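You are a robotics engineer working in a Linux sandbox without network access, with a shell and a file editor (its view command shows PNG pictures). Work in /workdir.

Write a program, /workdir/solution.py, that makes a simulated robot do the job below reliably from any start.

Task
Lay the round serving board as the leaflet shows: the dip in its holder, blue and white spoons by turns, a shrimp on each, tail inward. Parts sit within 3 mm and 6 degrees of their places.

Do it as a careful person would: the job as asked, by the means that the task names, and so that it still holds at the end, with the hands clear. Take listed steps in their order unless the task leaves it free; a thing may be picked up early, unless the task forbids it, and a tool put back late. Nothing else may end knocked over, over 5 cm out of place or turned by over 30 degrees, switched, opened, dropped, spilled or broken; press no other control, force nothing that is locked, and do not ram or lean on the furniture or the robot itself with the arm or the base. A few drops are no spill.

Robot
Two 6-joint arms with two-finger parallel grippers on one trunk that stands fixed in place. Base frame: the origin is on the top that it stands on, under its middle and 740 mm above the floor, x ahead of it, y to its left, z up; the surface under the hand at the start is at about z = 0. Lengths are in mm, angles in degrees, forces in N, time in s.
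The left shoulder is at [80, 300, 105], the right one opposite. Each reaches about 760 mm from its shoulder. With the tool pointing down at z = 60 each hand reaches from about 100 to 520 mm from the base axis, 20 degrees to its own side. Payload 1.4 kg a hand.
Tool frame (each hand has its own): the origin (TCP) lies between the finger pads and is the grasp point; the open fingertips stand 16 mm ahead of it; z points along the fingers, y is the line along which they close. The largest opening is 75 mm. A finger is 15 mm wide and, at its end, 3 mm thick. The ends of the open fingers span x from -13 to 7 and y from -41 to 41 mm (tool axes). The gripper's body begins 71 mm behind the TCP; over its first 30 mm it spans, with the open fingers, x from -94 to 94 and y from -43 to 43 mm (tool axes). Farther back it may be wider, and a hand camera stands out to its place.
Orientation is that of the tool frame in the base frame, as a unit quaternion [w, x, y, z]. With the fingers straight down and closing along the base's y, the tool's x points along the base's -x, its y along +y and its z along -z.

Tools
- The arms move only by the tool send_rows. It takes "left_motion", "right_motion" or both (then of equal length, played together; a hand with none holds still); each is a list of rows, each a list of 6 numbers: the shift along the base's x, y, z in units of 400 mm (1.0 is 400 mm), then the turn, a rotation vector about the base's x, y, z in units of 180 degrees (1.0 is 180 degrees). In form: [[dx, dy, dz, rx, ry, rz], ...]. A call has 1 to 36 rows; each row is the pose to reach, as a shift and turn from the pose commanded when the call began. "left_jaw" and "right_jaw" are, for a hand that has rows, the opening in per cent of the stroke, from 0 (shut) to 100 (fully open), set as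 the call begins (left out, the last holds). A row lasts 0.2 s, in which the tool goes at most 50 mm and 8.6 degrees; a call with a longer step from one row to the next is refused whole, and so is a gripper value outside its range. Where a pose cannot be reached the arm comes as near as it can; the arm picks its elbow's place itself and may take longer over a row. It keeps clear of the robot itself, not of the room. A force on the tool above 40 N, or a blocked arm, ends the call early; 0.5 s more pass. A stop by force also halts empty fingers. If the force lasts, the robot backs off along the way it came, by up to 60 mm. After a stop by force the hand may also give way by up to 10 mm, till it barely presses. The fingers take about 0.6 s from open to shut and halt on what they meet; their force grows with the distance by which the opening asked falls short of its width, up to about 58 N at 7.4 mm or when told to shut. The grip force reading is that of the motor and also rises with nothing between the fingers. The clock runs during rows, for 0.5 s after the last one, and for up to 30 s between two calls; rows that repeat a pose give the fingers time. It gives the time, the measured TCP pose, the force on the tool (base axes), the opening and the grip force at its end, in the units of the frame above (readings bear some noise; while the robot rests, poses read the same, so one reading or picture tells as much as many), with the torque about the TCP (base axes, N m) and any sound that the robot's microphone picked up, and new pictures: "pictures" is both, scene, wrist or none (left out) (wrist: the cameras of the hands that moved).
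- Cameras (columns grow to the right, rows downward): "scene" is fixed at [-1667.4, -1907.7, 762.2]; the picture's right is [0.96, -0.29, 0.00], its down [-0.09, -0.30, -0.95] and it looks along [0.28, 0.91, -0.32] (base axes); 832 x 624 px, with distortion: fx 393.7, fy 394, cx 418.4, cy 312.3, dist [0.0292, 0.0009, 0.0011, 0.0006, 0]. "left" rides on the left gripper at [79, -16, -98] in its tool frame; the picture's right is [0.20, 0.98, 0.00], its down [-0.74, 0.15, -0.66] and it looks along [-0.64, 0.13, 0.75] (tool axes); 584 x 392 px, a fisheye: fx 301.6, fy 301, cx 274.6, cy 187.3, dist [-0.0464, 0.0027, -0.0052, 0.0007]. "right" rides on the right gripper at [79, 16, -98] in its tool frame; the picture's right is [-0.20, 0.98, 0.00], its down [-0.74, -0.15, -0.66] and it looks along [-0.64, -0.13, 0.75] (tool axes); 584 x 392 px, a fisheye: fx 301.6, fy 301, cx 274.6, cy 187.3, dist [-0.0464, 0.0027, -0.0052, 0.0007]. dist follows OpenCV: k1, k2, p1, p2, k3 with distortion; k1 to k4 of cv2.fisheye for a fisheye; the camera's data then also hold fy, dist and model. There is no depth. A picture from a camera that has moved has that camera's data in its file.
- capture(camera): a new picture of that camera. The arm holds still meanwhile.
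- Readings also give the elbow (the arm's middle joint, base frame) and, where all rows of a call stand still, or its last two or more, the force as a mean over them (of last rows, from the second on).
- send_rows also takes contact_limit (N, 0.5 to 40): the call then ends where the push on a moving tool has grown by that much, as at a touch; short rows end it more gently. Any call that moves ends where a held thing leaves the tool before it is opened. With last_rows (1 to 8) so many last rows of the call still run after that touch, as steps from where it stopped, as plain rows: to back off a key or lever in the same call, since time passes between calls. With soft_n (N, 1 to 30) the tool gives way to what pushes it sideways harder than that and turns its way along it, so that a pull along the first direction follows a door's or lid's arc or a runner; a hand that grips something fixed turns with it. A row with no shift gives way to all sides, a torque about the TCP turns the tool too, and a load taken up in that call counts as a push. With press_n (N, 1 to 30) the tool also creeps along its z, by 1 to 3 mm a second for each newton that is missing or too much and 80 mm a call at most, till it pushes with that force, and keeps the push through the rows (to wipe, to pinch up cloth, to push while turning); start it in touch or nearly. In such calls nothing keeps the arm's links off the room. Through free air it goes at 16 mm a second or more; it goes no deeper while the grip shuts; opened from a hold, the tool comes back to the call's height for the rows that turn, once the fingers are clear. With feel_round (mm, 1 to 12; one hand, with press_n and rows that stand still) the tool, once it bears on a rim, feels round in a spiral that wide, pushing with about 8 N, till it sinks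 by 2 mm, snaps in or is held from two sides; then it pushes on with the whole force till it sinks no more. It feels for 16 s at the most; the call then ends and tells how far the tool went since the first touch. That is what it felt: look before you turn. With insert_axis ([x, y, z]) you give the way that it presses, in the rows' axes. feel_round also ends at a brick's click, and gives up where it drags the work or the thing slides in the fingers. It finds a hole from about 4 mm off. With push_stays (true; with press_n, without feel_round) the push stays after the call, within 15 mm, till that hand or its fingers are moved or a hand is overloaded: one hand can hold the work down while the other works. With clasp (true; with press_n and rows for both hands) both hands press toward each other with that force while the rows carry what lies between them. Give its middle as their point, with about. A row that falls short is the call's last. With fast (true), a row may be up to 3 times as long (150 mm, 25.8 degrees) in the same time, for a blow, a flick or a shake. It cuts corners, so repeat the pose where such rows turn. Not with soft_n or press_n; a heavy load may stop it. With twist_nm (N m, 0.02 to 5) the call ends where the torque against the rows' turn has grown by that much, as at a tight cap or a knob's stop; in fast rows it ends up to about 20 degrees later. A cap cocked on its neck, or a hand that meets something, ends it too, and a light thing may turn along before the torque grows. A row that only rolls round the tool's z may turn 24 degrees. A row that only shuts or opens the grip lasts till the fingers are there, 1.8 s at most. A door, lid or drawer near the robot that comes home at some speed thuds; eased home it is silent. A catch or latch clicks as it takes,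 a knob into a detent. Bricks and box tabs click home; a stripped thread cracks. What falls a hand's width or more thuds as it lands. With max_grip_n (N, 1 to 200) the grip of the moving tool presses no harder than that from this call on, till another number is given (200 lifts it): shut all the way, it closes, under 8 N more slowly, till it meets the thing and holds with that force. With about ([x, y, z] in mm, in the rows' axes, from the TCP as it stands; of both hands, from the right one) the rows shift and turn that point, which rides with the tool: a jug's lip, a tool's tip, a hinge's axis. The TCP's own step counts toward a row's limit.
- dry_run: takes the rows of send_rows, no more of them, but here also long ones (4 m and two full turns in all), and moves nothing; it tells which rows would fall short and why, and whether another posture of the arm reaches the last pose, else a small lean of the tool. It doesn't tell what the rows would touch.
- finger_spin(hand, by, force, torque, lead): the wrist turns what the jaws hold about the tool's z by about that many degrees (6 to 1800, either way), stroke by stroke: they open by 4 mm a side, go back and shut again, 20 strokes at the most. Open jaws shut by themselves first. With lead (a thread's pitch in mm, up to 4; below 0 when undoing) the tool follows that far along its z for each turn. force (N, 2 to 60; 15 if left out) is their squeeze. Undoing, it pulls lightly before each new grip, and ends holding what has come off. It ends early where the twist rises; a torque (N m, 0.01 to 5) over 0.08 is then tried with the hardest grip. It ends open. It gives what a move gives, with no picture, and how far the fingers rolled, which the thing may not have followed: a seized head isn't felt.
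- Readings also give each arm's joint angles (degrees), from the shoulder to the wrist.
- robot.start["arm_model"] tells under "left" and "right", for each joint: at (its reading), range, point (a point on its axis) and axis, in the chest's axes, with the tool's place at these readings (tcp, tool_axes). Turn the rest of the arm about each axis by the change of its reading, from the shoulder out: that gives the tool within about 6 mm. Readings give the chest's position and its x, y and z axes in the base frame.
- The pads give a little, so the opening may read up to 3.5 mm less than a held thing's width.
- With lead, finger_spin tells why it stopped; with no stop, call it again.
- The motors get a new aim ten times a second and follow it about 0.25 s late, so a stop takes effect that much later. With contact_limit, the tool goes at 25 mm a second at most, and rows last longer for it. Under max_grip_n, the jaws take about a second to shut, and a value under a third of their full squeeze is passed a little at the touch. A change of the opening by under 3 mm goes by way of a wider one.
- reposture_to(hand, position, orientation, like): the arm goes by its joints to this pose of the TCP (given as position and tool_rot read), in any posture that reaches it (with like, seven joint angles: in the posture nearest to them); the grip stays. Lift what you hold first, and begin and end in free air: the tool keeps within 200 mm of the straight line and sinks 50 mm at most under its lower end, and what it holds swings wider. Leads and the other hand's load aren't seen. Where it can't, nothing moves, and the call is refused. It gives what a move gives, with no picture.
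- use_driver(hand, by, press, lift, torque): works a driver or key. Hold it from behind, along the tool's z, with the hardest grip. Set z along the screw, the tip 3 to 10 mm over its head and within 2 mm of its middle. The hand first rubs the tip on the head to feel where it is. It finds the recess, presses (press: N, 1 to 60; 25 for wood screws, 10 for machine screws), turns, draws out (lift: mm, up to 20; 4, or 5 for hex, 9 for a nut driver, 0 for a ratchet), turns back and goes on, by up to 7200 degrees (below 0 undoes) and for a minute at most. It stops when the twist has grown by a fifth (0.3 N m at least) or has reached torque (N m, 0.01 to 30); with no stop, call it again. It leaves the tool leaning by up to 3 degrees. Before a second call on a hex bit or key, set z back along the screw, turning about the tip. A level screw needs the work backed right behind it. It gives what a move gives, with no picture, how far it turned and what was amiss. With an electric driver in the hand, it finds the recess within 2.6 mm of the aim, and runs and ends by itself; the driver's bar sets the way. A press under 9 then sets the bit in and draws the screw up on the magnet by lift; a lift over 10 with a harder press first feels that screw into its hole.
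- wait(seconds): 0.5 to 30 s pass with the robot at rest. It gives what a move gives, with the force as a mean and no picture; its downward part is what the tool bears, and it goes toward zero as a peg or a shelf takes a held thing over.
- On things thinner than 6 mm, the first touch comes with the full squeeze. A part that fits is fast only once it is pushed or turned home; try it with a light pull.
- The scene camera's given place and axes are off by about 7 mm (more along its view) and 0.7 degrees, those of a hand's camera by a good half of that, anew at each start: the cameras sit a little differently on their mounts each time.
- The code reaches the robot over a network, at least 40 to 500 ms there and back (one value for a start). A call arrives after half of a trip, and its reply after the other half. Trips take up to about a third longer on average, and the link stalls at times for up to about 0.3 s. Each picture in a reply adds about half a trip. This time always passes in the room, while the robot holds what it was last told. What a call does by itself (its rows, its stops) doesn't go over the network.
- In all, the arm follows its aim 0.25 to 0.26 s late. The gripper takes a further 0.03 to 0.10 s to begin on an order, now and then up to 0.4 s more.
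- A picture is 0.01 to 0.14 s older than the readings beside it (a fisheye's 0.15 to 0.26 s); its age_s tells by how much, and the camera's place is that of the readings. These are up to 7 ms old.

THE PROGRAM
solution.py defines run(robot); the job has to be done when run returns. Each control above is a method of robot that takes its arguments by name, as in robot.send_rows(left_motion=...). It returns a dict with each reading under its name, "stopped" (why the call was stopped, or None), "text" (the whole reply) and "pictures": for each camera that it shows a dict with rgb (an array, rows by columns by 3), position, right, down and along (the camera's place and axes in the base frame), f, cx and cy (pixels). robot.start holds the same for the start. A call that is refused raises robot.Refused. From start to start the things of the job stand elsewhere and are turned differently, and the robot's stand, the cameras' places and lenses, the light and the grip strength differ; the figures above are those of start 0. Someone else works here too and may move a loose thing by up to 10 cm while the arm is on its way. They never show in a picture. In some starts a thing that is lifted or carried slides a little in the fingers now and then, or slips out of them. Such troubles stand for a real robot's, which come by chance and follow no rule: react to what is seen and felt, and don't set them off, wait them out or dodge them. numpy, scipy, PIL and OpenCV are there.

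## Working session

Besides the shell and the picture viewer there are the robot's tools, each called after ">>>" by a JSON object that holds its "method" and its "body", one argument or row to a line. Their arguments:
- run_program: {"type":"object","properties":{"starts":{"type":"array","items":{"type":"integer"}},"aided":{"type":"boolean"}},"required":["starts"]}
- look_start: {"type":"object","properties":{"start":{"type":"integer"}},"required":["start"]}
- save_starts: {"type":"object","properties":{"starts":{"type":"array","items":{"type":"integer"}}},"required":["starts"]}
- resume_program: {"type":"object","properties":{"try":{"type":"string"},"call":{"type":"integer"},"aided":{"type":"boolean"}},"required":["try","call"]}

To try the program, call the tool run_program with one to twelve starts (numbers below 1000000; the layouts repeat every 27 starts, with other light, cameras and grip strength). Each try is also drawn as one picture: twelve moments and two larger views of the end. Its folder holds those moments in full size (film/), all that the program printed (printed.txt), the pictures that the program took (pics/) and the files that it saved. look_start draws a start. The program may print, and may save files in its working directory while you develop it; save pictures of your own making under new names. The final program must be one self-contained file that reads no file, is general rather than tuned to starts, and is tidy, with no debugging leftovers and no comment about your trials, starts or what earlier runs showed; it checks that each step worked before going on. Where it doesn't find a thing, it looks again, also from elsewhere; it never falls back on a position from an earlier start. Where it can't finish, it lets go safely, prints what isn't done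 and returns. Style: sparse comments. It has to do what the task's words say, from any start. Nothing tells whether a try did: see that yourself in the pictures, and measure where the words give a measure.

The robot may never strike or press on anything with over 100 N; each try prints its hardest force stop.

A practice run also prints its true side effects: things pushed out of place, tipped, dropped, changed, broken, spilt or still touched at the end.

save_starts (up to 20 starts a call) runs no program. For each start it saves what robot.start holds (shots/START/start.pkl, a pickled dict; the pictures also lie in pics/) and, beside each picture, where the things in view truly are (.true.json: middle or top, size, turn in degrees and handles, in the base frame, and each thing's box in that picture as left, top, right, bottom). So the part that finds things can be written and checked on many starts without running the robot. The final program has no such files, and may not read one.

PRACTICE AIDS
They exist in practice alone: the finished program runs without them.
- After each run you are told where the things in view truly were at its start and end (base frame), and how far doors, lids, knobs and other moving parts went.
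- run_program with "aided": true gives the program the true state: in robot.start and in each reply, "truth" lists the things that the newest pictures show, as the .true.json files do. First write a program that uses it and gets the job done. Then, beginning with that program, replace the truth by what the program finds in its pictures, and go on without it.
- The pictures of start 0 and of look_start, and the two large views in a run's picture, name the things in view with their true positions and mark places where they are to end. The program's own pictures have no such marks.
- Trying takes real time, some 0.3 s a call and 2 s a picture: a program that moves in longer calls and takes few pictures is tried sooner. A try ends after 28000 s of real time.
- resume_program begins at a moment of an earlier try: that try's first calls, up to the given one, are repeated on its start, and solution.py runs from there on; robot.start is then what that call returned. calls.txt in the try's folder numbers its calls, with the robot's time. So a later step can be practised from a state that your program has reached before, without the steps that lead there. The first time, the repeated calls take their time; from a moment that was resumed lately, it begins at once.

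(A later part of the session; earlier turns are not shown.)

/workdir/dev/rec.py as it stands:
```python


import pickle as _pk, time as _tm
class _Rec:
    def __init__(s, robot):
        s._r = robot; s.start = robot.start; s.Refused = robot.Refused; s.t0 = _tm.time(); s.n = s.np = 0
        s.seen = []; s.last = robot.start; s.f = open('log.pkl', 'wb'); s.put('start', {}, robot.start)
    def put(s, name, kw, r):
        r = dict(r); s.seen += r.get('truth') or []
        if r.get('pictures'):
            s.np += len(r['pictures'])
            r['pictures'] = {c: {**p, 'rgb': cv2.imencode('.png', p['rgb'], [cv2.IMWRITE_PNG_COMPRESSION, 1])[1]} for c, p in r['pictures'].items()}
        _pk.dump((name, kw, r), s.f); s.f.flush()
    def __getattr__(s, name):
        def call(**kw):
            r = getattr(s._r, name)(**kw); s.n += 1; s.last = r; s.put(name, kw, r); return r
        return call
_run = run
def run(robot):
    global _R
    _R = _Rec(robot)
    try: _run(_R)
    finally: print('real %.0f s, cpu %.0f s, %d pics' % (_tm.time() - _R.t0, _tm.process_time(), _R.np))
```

```bash
cd /workdir/runs; for s in 8 3; do grep -E 'set|inspect|TROUBLE' 016_start$s/notes.txt | head -9 | cut -c1-150; done; grep -n 'plan dip' 016_start8/notes.txt | head -2; awk '/plan dip/{c++} c==1' 016_start8/notes.txt | grep -v locate | cut -c1-210 | head -34
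```

```text
[69 163s]  set 3 [ 0.2 -0.   0.1  0.   0.1  0. ] | err [0.3 1.  0.1] yaw 0.0 true tilt 0 z [17.0, 45.0]
[77 181s] inspect holder 0 0.99 [ 0.8  0.3 -0.2  1.  -1.6  0. ] | err [ 0.4  1.2 -0.2] yaw 0.0 true tilt 0 z [17.0, 45.0]
[153 287s]  set 23 [ 3.5 -1.   0.3 -0.  -0.3 -0. ] | err [ 1.4 -1.  -4.2] yaw 0.0 true tilt 0 z [28.0, 69.0]
[161 306s] inspect holder 0 0.86 [ 1.3 -0.7 -1.   0.6  1.  -0. ] | err [-0.2 -0.1 -1. ] yaw 0.0 true tilt 0 z [17.0, 45.0]
[161 306s] inspect dip 0 0.99 [ 1.5 -0.6  3.4 -0.   0.2  0. ] | err [-0.3  0.1 -1.1] yaw 0.0 true tilt 0 z [28.0, 69.0]
[219 387s]  set 20 [ 3.3 -1.2  0.3 -0.1 -0.  -0. ] | err [ 1.3 -0.2 -4.2] yaw 0.0 true tilt 0 z [28.0, 69.0]
[227 407s] inspect holder 0 0.86 [ 1.5 -1.6 -0.1 -0.7 -0.5 -0. ] | err [-0.1  0.3 -0.1] yaw 0.0 true tilt 0 z [17.0, 45.0]
[227 407s] inspect dip 0 0.99 [ 1.6 -1.8  3.4 -0.5  0.1  0. ] | err [ 0.2  0.3 -1.1] yaw 0.0 true tilt 0 z [28.0, 69.0]
[285 488s]  set 20 [ 3.2 -1.5  0.4  0.  -0.1 -0. ] | err [ 1.2 -0.5 -4.1] yaw 0.0 true tilt 0 z [28.0, 69.0]
[98 190s]  set 17 [ 1.6  0.2 -0.1 -0.2  0.2 -0. ] | err [-0.3  0.3 -0.1] yaw 0.0 true tilt 0 z [17.0, 45.0]
[106 207s] inspect holder 0 0.95 [ 0.9 -0.9  0.  -0.7  0.3  0. ] | err [-0.8 -0.2  0. ] yaw 0.0 true tilt 0 z [17.0, 45.0]
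[162 276s]  set 18 [ 3.7 -0.9  0.6 -0.2 -0.2 -0. ] | err [ 1.6 -0.8 -3.9] yaw 0.0 true tilt 0 z [28.0, 69.0]
[170 293s] inspect holder 0 0.84 [ 0.6 -0.6 -0.6  1.1  1.  -0. ] | err [-0.8 -0.4 -0.6] yaw 0.0 true tilt 0 z [17.0, 45.0]
[170 293s] inspect dip 0 0.99 [ 1.7 -1.5  3.6 -0.2 -0.2 -0. ] | err [ 0.1 -0.6 -0.9] yaw 0.0 true tilt 0 z [28.0, 69.0]
[226 362s]  set 19 [ 3.7 -0.7  0.5 -0.  -0.1 -0. ] | err [ 1.6 -0.7 -4. ] yaw 0.0 true tilt 0 z [28.0, 69.0]
[234 379s] inspect holder 0 0.91 [ 1.  -0.7 -1.1 -0.1  0.4  0. ] | err [ 0.3 -0.1 -1.1] yaw 0.0 true tilt 0 z [17.0, 45.0]
[234 379s] inspect dip 0 0.98 [ 1.4 -1.4  3.6 -0.2  0.9  0. ] | err [ 0.1 -0.5 -0.9] yaw 0.0 true tilt 0 z [28.0, 69.0]
[299 458s]  set 23 [ 3.2 -0.3  0.6 -0.1 -0.  -0. ] | err [ 2.2 -0.3 -3.9] yaw 0.0 true tilt 0 z [28.0, 69.0]
40:[77 181s] plan dip [ 466.8 -666.3   -0. ] seat 0 [inf 1.4]
112:[161 306s] plan dip [ 325.5 -362.4   27.4] seat 0 [inf 0.7]
[77 181s] plan dip [ 466.8 -666.3   -0. ] seat 0 [inf 1.4]
[77 181s]  fetch right [-45.   0. -24.] [-42.2  55.1 -47.4  56.2   1.9   2.6]
[81 190s]   miss 25 [-0.5 -1.3 -1.3 -0.1  0.1 -0.2]
[83 193s]   miss 0 [-0.7 -1.2  4.7 -0.4 -0.1 -0.2]
[85 196s]   miss 0 [ 0.4 -1.4  7.4 -0.4 -0.2 -0.1]
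[87 198s]   miss 0 [-0.  -0.7  6.3 -0.3 -0.1 -0.1]
[89 201s]   miss 0 [ 0.5 -1.1  5.7 -0.3 -0.1 -0.1]
[91 203s]   miss 0 [ 0.3 -0.9  4.2 -0.3 -0.  -0.1]
[93 206s]   miss 0 [ 0.7 -1.1  4.8 -0.4 -0.2 -0.1]
[96 211s]  closed 47.3 0.49 [ 1.8 -2.1  3.2 -0.8 -0.2 -0.1] est-true [-11.1  -7.2   2.2] yaw 0.0 tilt 1.0/0 z [0.0, 41.0]
[98 214s]  gauge 47.3 0.69 0.69 [ 0.3 -0.   0.1 -0.4 -0.3 -0. ] | err [-1.1 -1.3  2.1] yaw 0.0 true tilt 1 z [48.0, 90.0]
[98 214s]  deliver 0 [ 324.8 -362.7   24. ] [-13.4 -11.   38.6  37.4   1.7   5. ]
[100 219s]  gauge 47.3 0.7 0.7 [ 0.2  0.3  0.1 -0.  -0.5 -0. ] 0.82 [ 0.2 -0.6  0.2 -0.2 -0.1  0. ] | err [ 0.6  0.3 -0.5] yaw 0.0 true tilt 1 z [82.0, 124.0]
[102 222s]  gauge 47.3 0.65 0.66 [-0.   0.4  0.7 -0.3 -0.9  0. ] 0.91 [ 0.1  0.7 -0.1 -0.1 -0.1 -0.1] | err [ 1.  -0.5 -0.8] yaw 0.0 true tilt 1 z [49.0, 91.0]
[102 222s]   miss [  3.9   0.  -24.7  -0.1  -0.8   0. ]
[104 224s]  gauge 47.3 0.68 0.67 [ 0.   0.4  0.5 -0.3 -0.7 -0. ] 0.91 [ 0.2 -0.6  0.4 -0.2 -0.1  0. ] | err [ 0.5 -0.2 -1. ] yaw 0.0 true tilt 1 z [47.0, 89.0]
[104 224s]   miss [  2.4  -0.4 -22.5  -0.3  -0.9   0. ]
[106 227s]  gauge 47.3 0.65 0.66 [-0.1  0.4  0.7 -0.4 -0.9 -0. ] 0.9 [ 0.1  0.3  0.4 -0.1 -0.2 -0. ] | err [ 0.5 -0.2 -0.9] yaw 0.0 true tilt 1 z [47.0, 89.0]
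[106 227s]   miss [  1.5  -0.4 -22.6  -0.4  -0.7   0. ]
[108 230s]  gauge 47.3 0.46 0.5 [-0.3  0.6  0.1  0.1 -0.1 -0. ] 0.91 [-0.  -0.1  0.2 -0.1 -0.1 -0. ] | err [ 0.4 -0.3 -0.5] yaw 0.0 true tilt 2 z [40.0, 83.0]
[108 230s]   miss [  1.9  -0.4 -16.   -0.6  -1.9   0. ]
[110 232s]  gauge 47.3 0.55 0.5 [-0.2  0.4 -0.  -0.  -0.1 -0. ] 0.92 [-0.1  0.1  0.5 -0.1 -0.1  0. ] | err [ 0.7 -0.3 -0.3] yaw 0.0 true tilt 4 z [31.0, 76.0]
[110 232s]   miss [ 2.  -0.4 -8.3 -0.9 -3.1  0. ]
[112 234s]  gauge 47.3 0.53 0.5 [-0.2  0.4  0.3 -0.2 -0.5 -0. ] 0.92 [-0.2  0.1 -0.1 -0.1 -0.1  0. ] | err [ 0.1 -0.7 -0.9] yaw 0.0 true tilt 4 z [28.0, 72.0]
[112 234s]   miss [ 0.7 -0.  -4.6 -0.9 -3.3  0. ]
[114 237s]  gauge 47.3 0.66 0.66 [ 0.   0.3  0.3 -0.3 -0.6  0. ] 0.93 [ 0.1  0.  -0.2 -0.1 -0.1  0. ] | err [ 0.8  0.1 -1. ] yaw 0.0 true tilt 4 z [27.0, 72.0]
[114 237s]   miss [ 0.   0.2 -4.5 -0.9 -3.2  0. ]
[116 240s]  gauge 47.3 0.72 0.74 [-0.1  0.3  0.2 -0.1 -0.4  0. ] 0.93 [ 0.2 -0.1 -0.1 -0.1 -0.1  0. ] | err [ 0.1 -0.1 -1. ] yaw 0.0 true tilt 4 z [27.0, 72.0]
[116 240s]   miss [-0.3  0.4 -4.5 -0.9 -3.3  0. ]
[118 242s]  gauge 47.3 0.49 0.49 [-0.1  0.4  0.2 -0.1 -0.4  0. ] 0.92 [-0.3  0.1 -0.1 -0.1 -0.1  0. ] | err [ 0.7 -0.2 -1.1] yaw 0.0 true tilt 4 z [27.0, 72.0]
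[118 242s]   miss [-0.9  0.5 -4.5 -0.9 -3.2  0. ]
[120 245s]  gauge 47.3 0.52 0.49 [-0.1  0.2  0.1 -0.1 -0.3  0. ] 0.92 [-0.1  0.1 -0.1 -0.1 -0.1 -0. ] | err [ 0.8 -0.3 -1.1] yaw 0.0 true tilt 4 z [27.0, 72.0]
[120 245s]   miss [-1.   0.6 -4.4 -0.9 -3.2  0. ]
[122 247s]  gauge 47.3 0.75 0.72 [ 0.   0.3  0.2 -0.2 -0.5 -0. ] 0.93 [ 0.4 -0.1  0.2 -0.1 -0.1 -0. ] | err [-0.  -0.3 -1.1] yaw 0.0 true tilt 4 z [27.0, 72.0]
```

```bash
cd /workdir; ls; ls src dev runs; wc -l src/*; cat dev/build.sh; cat dev/ed.py
```

```text
dev
old
pics
runs
shots
solution.py
src
start0
view
dev:
b1.py
b2.pkl
b2.py
b3.pkl
b3.py
b4.py
b5.py
b6.py
base.py
build.sh
c1.py
c2.py
close.pkl
col.pkl
ed.py
ex1.py
ex2.py
ex3.py
ex4.py
ex5.py
ex6.py
ex7.py
ex8.py
ex9.py
f1.py
f2.py
fake.py
g1.py
g2.py
g3.py
g_012_start39.pkl
g_012_start40.pkl
g_012_start46.pkl
g_012_start53.pkl
g_014_start3.pkl
g_014_start6.pkl
g_015_start0.pkl
g_015_start10.pkl
g_015_start31.pkl
g_015_start38.pkl
h1.py
h2.py
h3.py
h4.py
j1.py
j10.py
j2.py
j3.py
j4.py
j5.py
j6.py
j7.py
j8.py
j9.py
k1.py
k2.py
kin.py
layouts.py
leaf.py
lg.py
m1.py
mont.py
notes.py
p1.py
pv.py
r1.py
rec.py
s39.pkl
s40.pkl
s46.pkl
s53.pkl
sy.pkl
t1.py
util.py
v1.py
v2.py
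v3.py
v4.py
v5.py

runs:
002_start1
004_start0
005_start0
006_start10
006_start2
006_start3
007_start10
008_start9
009_start22
010_start10
011_start27
011_start28
011_start29
011_start30
011_start31
011_start32
011_start33
011_start34
011_start35
011_start36
011_start37
011_start38
012_start39
012_start40
012_start46
012_start53
013_start11
014_start3
014_start6
015_start0
015_start10
015_start31
015_start38
016_start3
016_start7
016_start8

src:
10_geometry.py
20_kinematics.py
30_arm.py
40_shapes.py
50_vision.py
60_plan.py
70_scene.py
80_job.py
   96 src/10_geometry.py
   89 src/20_kinematics.py
  144 src/30_arm.py
  107 src/40_shapes.py
  376 src/50_vision.py
  172 src/60_plan.py
  193 src/70_scene.py
  303 src/80_job.py
 1480 total
cd /workdir && cat src/[1-8]0*.py dev/notes.py dev/rec.py > solution.py && python -m py_compile solution.py && rm -rf __pycache__
import glob
def path(p): return glob.glob(f'/workdir/src/{p}*.py')[0] if isinstance(p,int) else p
def sub(p,a,b):
    p=path(p);s=open(p).read();assert s.count(a)==1,(p,a,s.count(a));open(p,'w').write(s.replace(a,b))
def span(p,a,b,new):
    p=path(p);s=open(p).read();assert s.count(a)==1,(p,a,s.count(a));i=s.index(a);j=s.index(b,i) if b else len(s);open(p,'w').write(s[:i]+new+s[j:])
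```

```bash
cd /workdir; cat src/10_* src/20_* src/30_*
```

```text
"""Lays the round serving board: holder, dip, blue spoons, white spoons, shrimps.

The arms first look over the table and calibrate themselves on what they see. Each part is then
found by its outline, carried level, measured in the fingers, set down and checked.
Lengths are in mm, angles in degrees; a pose is a 4 x 4 matrix.
"""
import contextlib
import copy
import functools
import itertools

import cv2
import numpy as np
from scipy.ndimage import gaussian_filter1d
from scipy.optimize import least_squares, linear_sum_assignment
from scipy.spatial import ConvexHull, cKDTree
from scipy.spatial.transform import Rotation

norm = np.linalg.norm
inv = np.linalg.inv


class Trouble(Exception):
    """A step did not work out."""


# Geometry

def turn(axis, angle):
    a = np.radians(angle)
    i, j = (axis + 1) % 3, (axis + 2) % 3
    pose = np.tile(np.eye(4), np.shape(a) + (1, 1))
    pose[..., i, i] = pose[..., j, j] = np.cos(a)
    pose[..., j, i] = np.sin(a)
    pose[..., i, j] = -np.sin(a)
    return pose


def shift(x=0.0, y=0.0, z=0.0):
    pose = np.tile(np.eye(4), np.broadcast(x, y, z).shape + (1, 1))
    pose[..., 0, 3], pose[..., 1, 3], pose[..., 2, 3] = x, y, z
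    return pose


def frame(rotation, position):
    pose = shift(*position)
    pose[:3, :3] = rotation.as_matrix()
    return pose


def apply(pose, points):
    return np.asarray(points) @ np.swapaxes(pose[..., :3, :3], -1, -2) + pose[..., None, :3, 3]


def nudge(pose, step):
    """The pose shifted by step[:3] and turned about its own origin by step[3:], in outer axes."""
    moved = pose.copy()
    moved[:3, :3] = cv2.Rodrigues(np.radians(np.asarray(step[3:], float)))[0] @ pose[:3, :3]
    moved[:3, 3] += step[:3]
    return moved


def between(a, b):
    """The step that nudges pose a to pose b."""
    spin = Rotation.from_matrix(b[:3, :3] @ a[:3, :3].T).as_rotvec(degrees=True)
    return np.r_[b[:3, 3] - a[:3, 3], spin]


def wrap(angle, period=360):
    return (angle + period / 2) % period - period / 2


def bearing(y, x):
    return np.degrees(np.arctan2(y, x))


def yaw_of(pose):
    return bearing(pose[..., 1, 0], pose[..., 0, 0])


def tilt_of(pose):
    return np.degrees(np.arccos(np.clip(pose[..., 2, 2], -1, 1)))


def level(pose, height):
    return shift(*pose[:2, 3], height) @ turn(2, yaw_of(pose))


def unit(v):
    return v / (norm(v, axis=-1, keepdims=True) + 1e-12)


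def apart(a, b):
    return norm(a[:2, 3] - b[:2, 3])


# Kinematics, in the frame of an arm's foot at shoulder height

UPPER, FORE, FORE_RISE, WRIST, CRANK, HAND = 264.0, 245.0, 60.0, 74.0, 44.0, 166.3
JOINT_MIN = np.array([-148, -88, -88, -88, -88, -118.0])
JOINT_MAX = np.array([148, 118, 85, 88, 88, 118.0])
DOWN = turn(1, 180)
STROKE = 75.0


def links(q):
    """Poses of upper arm, forearm, wrist and tool."""
    q = np.moveaxis(np.asarray(q, float), -1, 0)
    upper = turn(2, q[0]) @ shift(20) @ turn(1, q[1])
    fore = upper @ shift(z=UPPER) @ turn(1, q[2])
    wrist = fore @ shift(FORE, 0, FORE_RISE) @ turn(1, q[3])
    roll = wrist @ shift(WRIST) @ turn(2, q[4]) @ turn(0, q[5])
    return upper, fore, wrist, roll @ (shift(HAND, 0, -CRANK) @ turn(1, 90))


def wrist_centre(tool):
    return tool[..., :3, 3] - CRANK * tool[..., :3, 0] - HAND * tool[..., :3, 2]


def joints_for(tool):
    """Joint angles for tool poses, NaN beyond reach."""
    w = wrist_centre(tool)
    swing = bearing(w[..., 1], w[..., 0])
    m = turn(2, -swing) @ tool @ turn(1, -90)
    pitch = np.arctan2(-m[..., 2, 0], m[..., 0, 0])
    r = np.hypot(w[..., 0], w[..., 1]) - 20 - WRIST * np.cos(pitch)
    z = w[..., 2] + WRIST * np.sin(pitch)
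    fore, span = np.hypot(FORE, FORE_RISE), np.hypot(r, z)
    with np.errstate(invalid="ignore"):
        lean = np.arccos((UPPER**2 + span**2 - fore**2) / (2 * UPPER * span))
        bend = np.arccos((span**2 - UPPER**2 - fore**2) / (2 * UPPER * fore))
    shoulder = bearing(r, z) - np.degrees(lean)
    elbow = np.degrees(bend) - bearing(FORE, FORE_RISE)
    side = np.degrees(np.arcsin(np.clip(m[..., 1, 0], -1, 1)))
    roll = bearing(-m[..., 1, 2], m[..., 1, 1])
    return np.stack([swing, shoulder, elbow, np.degrees(pitch) - shoulder - elbow, side, roll], -1)


def joint_room(q):
    """Degrees left to the nearest joint stop or to a stretched elbow."""
    room = np.minimum(q - JOINT_MIN, JOINT_MAX - q).min(-1)
    return np.nan_to_num(np.minimum(room, q[..., 2] + 66), nan=-90)


def to_polar(tool):
    """Wrist bearing and radius, tool height, tool yaw against the arm, tool pitch and roll."""
    w = wrist_centre(tool)
    swing = bearing(w[1], w[0])
    yaw, pitch, roll = Rotation.from_matrix((tool @ DOWN)[:3, :3]).as_euler("ZYX", degrees=True)
    return np.array([swing, np.hypot(w[0], w[1]), tool[2, 3], wrap(yaw - swing), pitch, roll])


def from_polar(polar):
    swing, radius, height, yaw, pitch, roll = np.moveaxis(polar, -1, 0)
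    tool = turn(2, swing + yaw) @ turn(1, pitch) @ turn(0, roll) @ DOWN
    w = wrist_centre(tool)
    a = np.radians(swing)
    return shift(radius * np.cos(a) - w[..., 0], radius * np.sin(a) - w[..., 1], height) @ tool


def beads(a, b, count):
    """Balls (x, y, z, radius) strung from a to b."""
    return np.linspace(a, b, count)


UPPER_BALLS = beads((0, 0, 0, 38), (0, 0, UPPER, 36), 12)
FORE_BALLS = np.vstack([[(25, 0, 30, 42)], beads((60, 0, 60, 36), (FORE, 0, 60, 34), 7)])
WRIST_BALLS = np.array([(37, 0, 0, 33), (40, 0, 40, 26), (74, 0, 45, 31), (74, 0, 72, 33)])


def hand_balls(opening, sign):
    finger = np.vstack([
        beads((-5, 1.3, 10.5, 2.5), (4, 1.3, 10.5, 2.5), 3),
        beads((-12, 2, 3, 3), (4, 2, 3, 3), 4),
        beads((-22, 3.5, -9, 4), (3, 3.5, -9, 4), 4),
        beads((-32, 6, -23, 6), (1, 6, -23, 6), 4),
        beads((-48, 10, -40, 9), (-1, 10, -40, 9), 4),
        beads((-87, 14, -63, 12), (-3, 14, -63, 12), 6)]) + (0, opening / 2, 0, 0)
    side = np.vstack([finger, beads((-80, 30, -82, 15), (-8, 30, -82, 15), 4)])
    return np.vstack([side, side * (1, -1, 1, 1),
                      beads((-44, 0, -105, 32), (-44, 0, -HAND, 32), 3),
                      beads((0, 0, -125, 9), (60, -12 * sign, -116, 9), 4),
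                      [(87, -17 * sign, -108, 21)]])


# One arm: its readings, its calibration and its moves

# Calibration: joint zeros (6), camera mount (6), foot shift (3), foot tilt (2) and the lens
# (focal length, its excess in y, centre (2), distortion).
CAL_MEAN = np.array([.2, .5, -.1, 0, 0, 0, 0, 0, 0, -.1, -.1, .1, 0, 0, -2.4, .1, -.85, -.45, -.3, .85, -.4, 0])
CAL_SPREAD = np.array([.5, .4, .45, 2.4, 2, 2.4, .3, .3, .3, .2, .2, .2, 9, 3, 2.6, .25, .4, .5, .2, .6, .6, .002])
TIP = shift(0, .3, 1.3)
BACKLASH = np.array([.15, .02, 0, .03, .07, .06])
FRICTION = np.array([.28, .55, .52, .42, .45, .37])
REST = np.array([0, -25, 22, 83, 0, 0.0])


class Arm:
    def __init__(self, robot, side):
        self.robot, self.side = robot, side
        self.sign = s = 1 if side == "left" else -1
        self.foot = shift(60, 300 * s, 105)
        axes = [[.2034 * s, -.7385, -.6428], [.9791, .1534 * s, .1334 * s], [0, -.6565, .7543]]
        self.mount = frame(Rotation.from_matrix(axes), (78.5, -16.3 * s, -99.8))
        self.grey = np.full(3, 80, np.float32)
        self.cal = CAL_MEAN.copy()
        self.play = np.zeros(6)
        self.q = None
        self.read(robot.start)
        self.aim = self.q.copy()

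    def read(self, reply, path=()):
        s, side = self.sign, self.side
        a = reply[side + "_joint angles"]
        direct = np.array([-s * a[0], a[1], a[3] - 90, a[4], s * (a[5] - 90), -s * a[6]])
        probe = links(direct + np.vstack([np.zeros(6), .1 * np.eye(6)]))[3][:, :3, 3]
        slope = (probe[1:] - probe[0]) / .1
        miss = reply[side + "_position"] - self.foot[:3, 3] - probe[0]
        q = direct + np.linalg.solve(slope @ slope.T + 12 * np.eye(6), slope @ miss)
        if self.q is not None:
            link = self.q + self.play
            for row in path:
                passed = np.clip(link, row - BACKLASH, row + BACKLASH)
                link = np.where(abs(row - q) > 1.2, passed, link)
            self.play = np.clip(link - q, -BACKLASH, BACKLASH)
        self.q = q
        self.opening = reply[side + "_gripper_width"]

    def base(self, cal=None):
        cal = self.cal if cal is None else cal
        return nudge(self.foot, np.r_[cal[12:17], 0])

    def camera_mount(self, cal=None):
        return nudge(np.eye(4), (self.cal if cal is None else cal)[6:12]) @ self.mount

    def bias(self, q, cal=None):
        """True minus read joint angles: zero offsets and droop."""
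        bias = np.zeros(np.shape(q)) + (self.cal if cal is None else cal)[:6]
        pitch = np.radians(q[..., 1:4].sum(-1))
        bias[..., 1] += .24 * np.sin(np.radians(q[..., 1]))
        bias[..., 3] += .6 * np.cos(pitch)
        bias[..., 4] -= .36 * np.sin(np.radians(q[..., 4])) * np.sin(pitch)
        return bias

    def tool(self, q=None, cal=None):
        """The true pose of the tool at these (or the present) readings."""
        q = self.q + self.play if q is None else q
        return self.base(cal) @ links(q + self.bias(q, cal))[3] @ TIP

    def solve(self, tool):
        q = joints_for(inv(self.base()) @ tool @ inv(TIP))
        return q - self.bias(q - self.cal[:6])

    def balls(self, q, opening):
        """Centres and radii of the balls that cover upper arm, forearm, wrist and hand."""
        groups = UPPER_BALLS, FORE_BALLS, WRIST_BALLS, hand_balls(opening, self.sign)
        poses = [self.base() @ link for link in links(q + self.bias(q))]
        poses[3] = poses[3] @ TIP
        return [(apply(pose, group[:, :3]), group[:, 3]) for pose, group in zip(poses, groups)]

    def rows(self, path):
        poses = links(np.vstack([self.aim, path]))[3]
        return [(between(poses[0], pose) / np.repeat([400, 180], 3)).tolist() for pose in poses[1:]]

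    def friction(self):
        return FRICTION + np.eye(6)[1] * .6 * np.sin(np.radians(max(self.q[1], -20)))

    def glide(self, tool, **options):
        """Goes straight to the pose, each joint's aim ahead of it by its friction."""
        start = self.tool(self.q)
        path = self.solve(np.array([nudge(start, part * between(start, tool)) for part in np.linspace(0, 1, 12)]))
        if joint_room(path[1:]).min() < -1.5:
            raise Trouble(f"the {self.side} arm is too short")
        rows = paced(np.vstack([self.q, path[1:]]), .35)
        ahead = rows + self.friction() * np.clip((rows - np.vstack([self.q, rows[:-1]])) / .1, -1, 1)
        return drive({self: np.clip([*ahead, ahead[-1], rows[-1]], JOINT_MIN, JOINT_MAX)}, **options)

    def correct(self, held, miss):
        """Nudges the frame held, chiefly by the wrist. Short pulses make steps below the friction."""
        poses = self.tool(self.q + .1 * np.eye(7, 6, -1)) @ held
        slope = np.stack([between(poses[0], pose) for pose in poses[1:]], 1) / .1
        scale, ease = np.array([.3, .3, .5, 1.2, 1.2, .5]), np.array([.15, .5, .12, .7, .7, 1.5])
        gain = slope * ease / scale[:, None]
        step = ease * np.linalg.solve(gain.T @ gain + np.eye(6), gain.T @ (miss / scale))
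        pulse = self.q + np.outer([1, 0, 0], 4.6 * step)
        shove = self.q + step + np.outer([1, 1, 0], .9 * self.friction() * np.sign(step))
        q0 = self.q
        drive({self: np.clip(np.where(abs(step) < .35, pulse, shove), JOINT_MIN, JOINT_MAX)})
        note('step', self.side, q0, step, self.q - q0)


def paced(path, pace=1.0):
    """Rows along a dense joint path, short enough for the robot, and eased at both ends."""
    tool, step, swing = links(path)[3], 42 * pace, 7.8 * pace
    cosine = (np.einsum("nij,nij->n", tool[1:, :3, :3], tool[:-1, :3, :3]) - 1) / 2
    cost = np.max([norm(np.diff(tool[:, :3, 3], axis=0), axis=1) / step,
                   np.degrees(np.arccos(np.clip(cosine, -1, 1))) / swing,
                   abs(np.diff(path, axis=0)).max(1) / (1.3 * swing)], 0)
    run = np.r_[0, np.cumsum(cost + 1e-9)]
    total = run[-1]
    marks = [total]
    if total > .8:
        marks = np.r_[np.linspace(.4, total - .3, int(np.ceil(total - .7)) + 1), total]
    return np.stack([np.interp(marks, run, joint) for joint in path.T], 1)


def drive(paths, opening=None, **options):
    """Sends joint paths ({arm: rows}) and returns the last reply. Raises Trouble on a stop."""
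    count = max(len(path) for path in paths.values())
    pictures = options.pop("pictures", "none")
    for begin in range(0, count, 36):
        index = np.arange(begin, min(begin + 36, count))
        parts = {arm: np.asarray(path)[np.minimum(index, len(path) - 1)]
                 for arm, path in paths.items()}
        for arm, part in parts.items():
            options[arm.side + "_motion"] = arm.rows(part)
            if opening is not None and begin == 0:
                options[arm.side + "_jaw"] = float(np.clip(100 * opening / STROKE, 0, 100))
            else:
                options.pop(arm.side + "_jaw", None)
        reply = arm.robot.send_rows(pictures=pictures if begin + 36 >= count else "none", **options)
        for arm, part in parts.items():
            arm.read(reply, () if reply["stopped"] else part)
            arm.aim = arm.q.copy() if reply["stopped"] else part[-1].copy()
        if reply["stopped"]:
            raise Trouble(reply["stopped"])
    return reply
```

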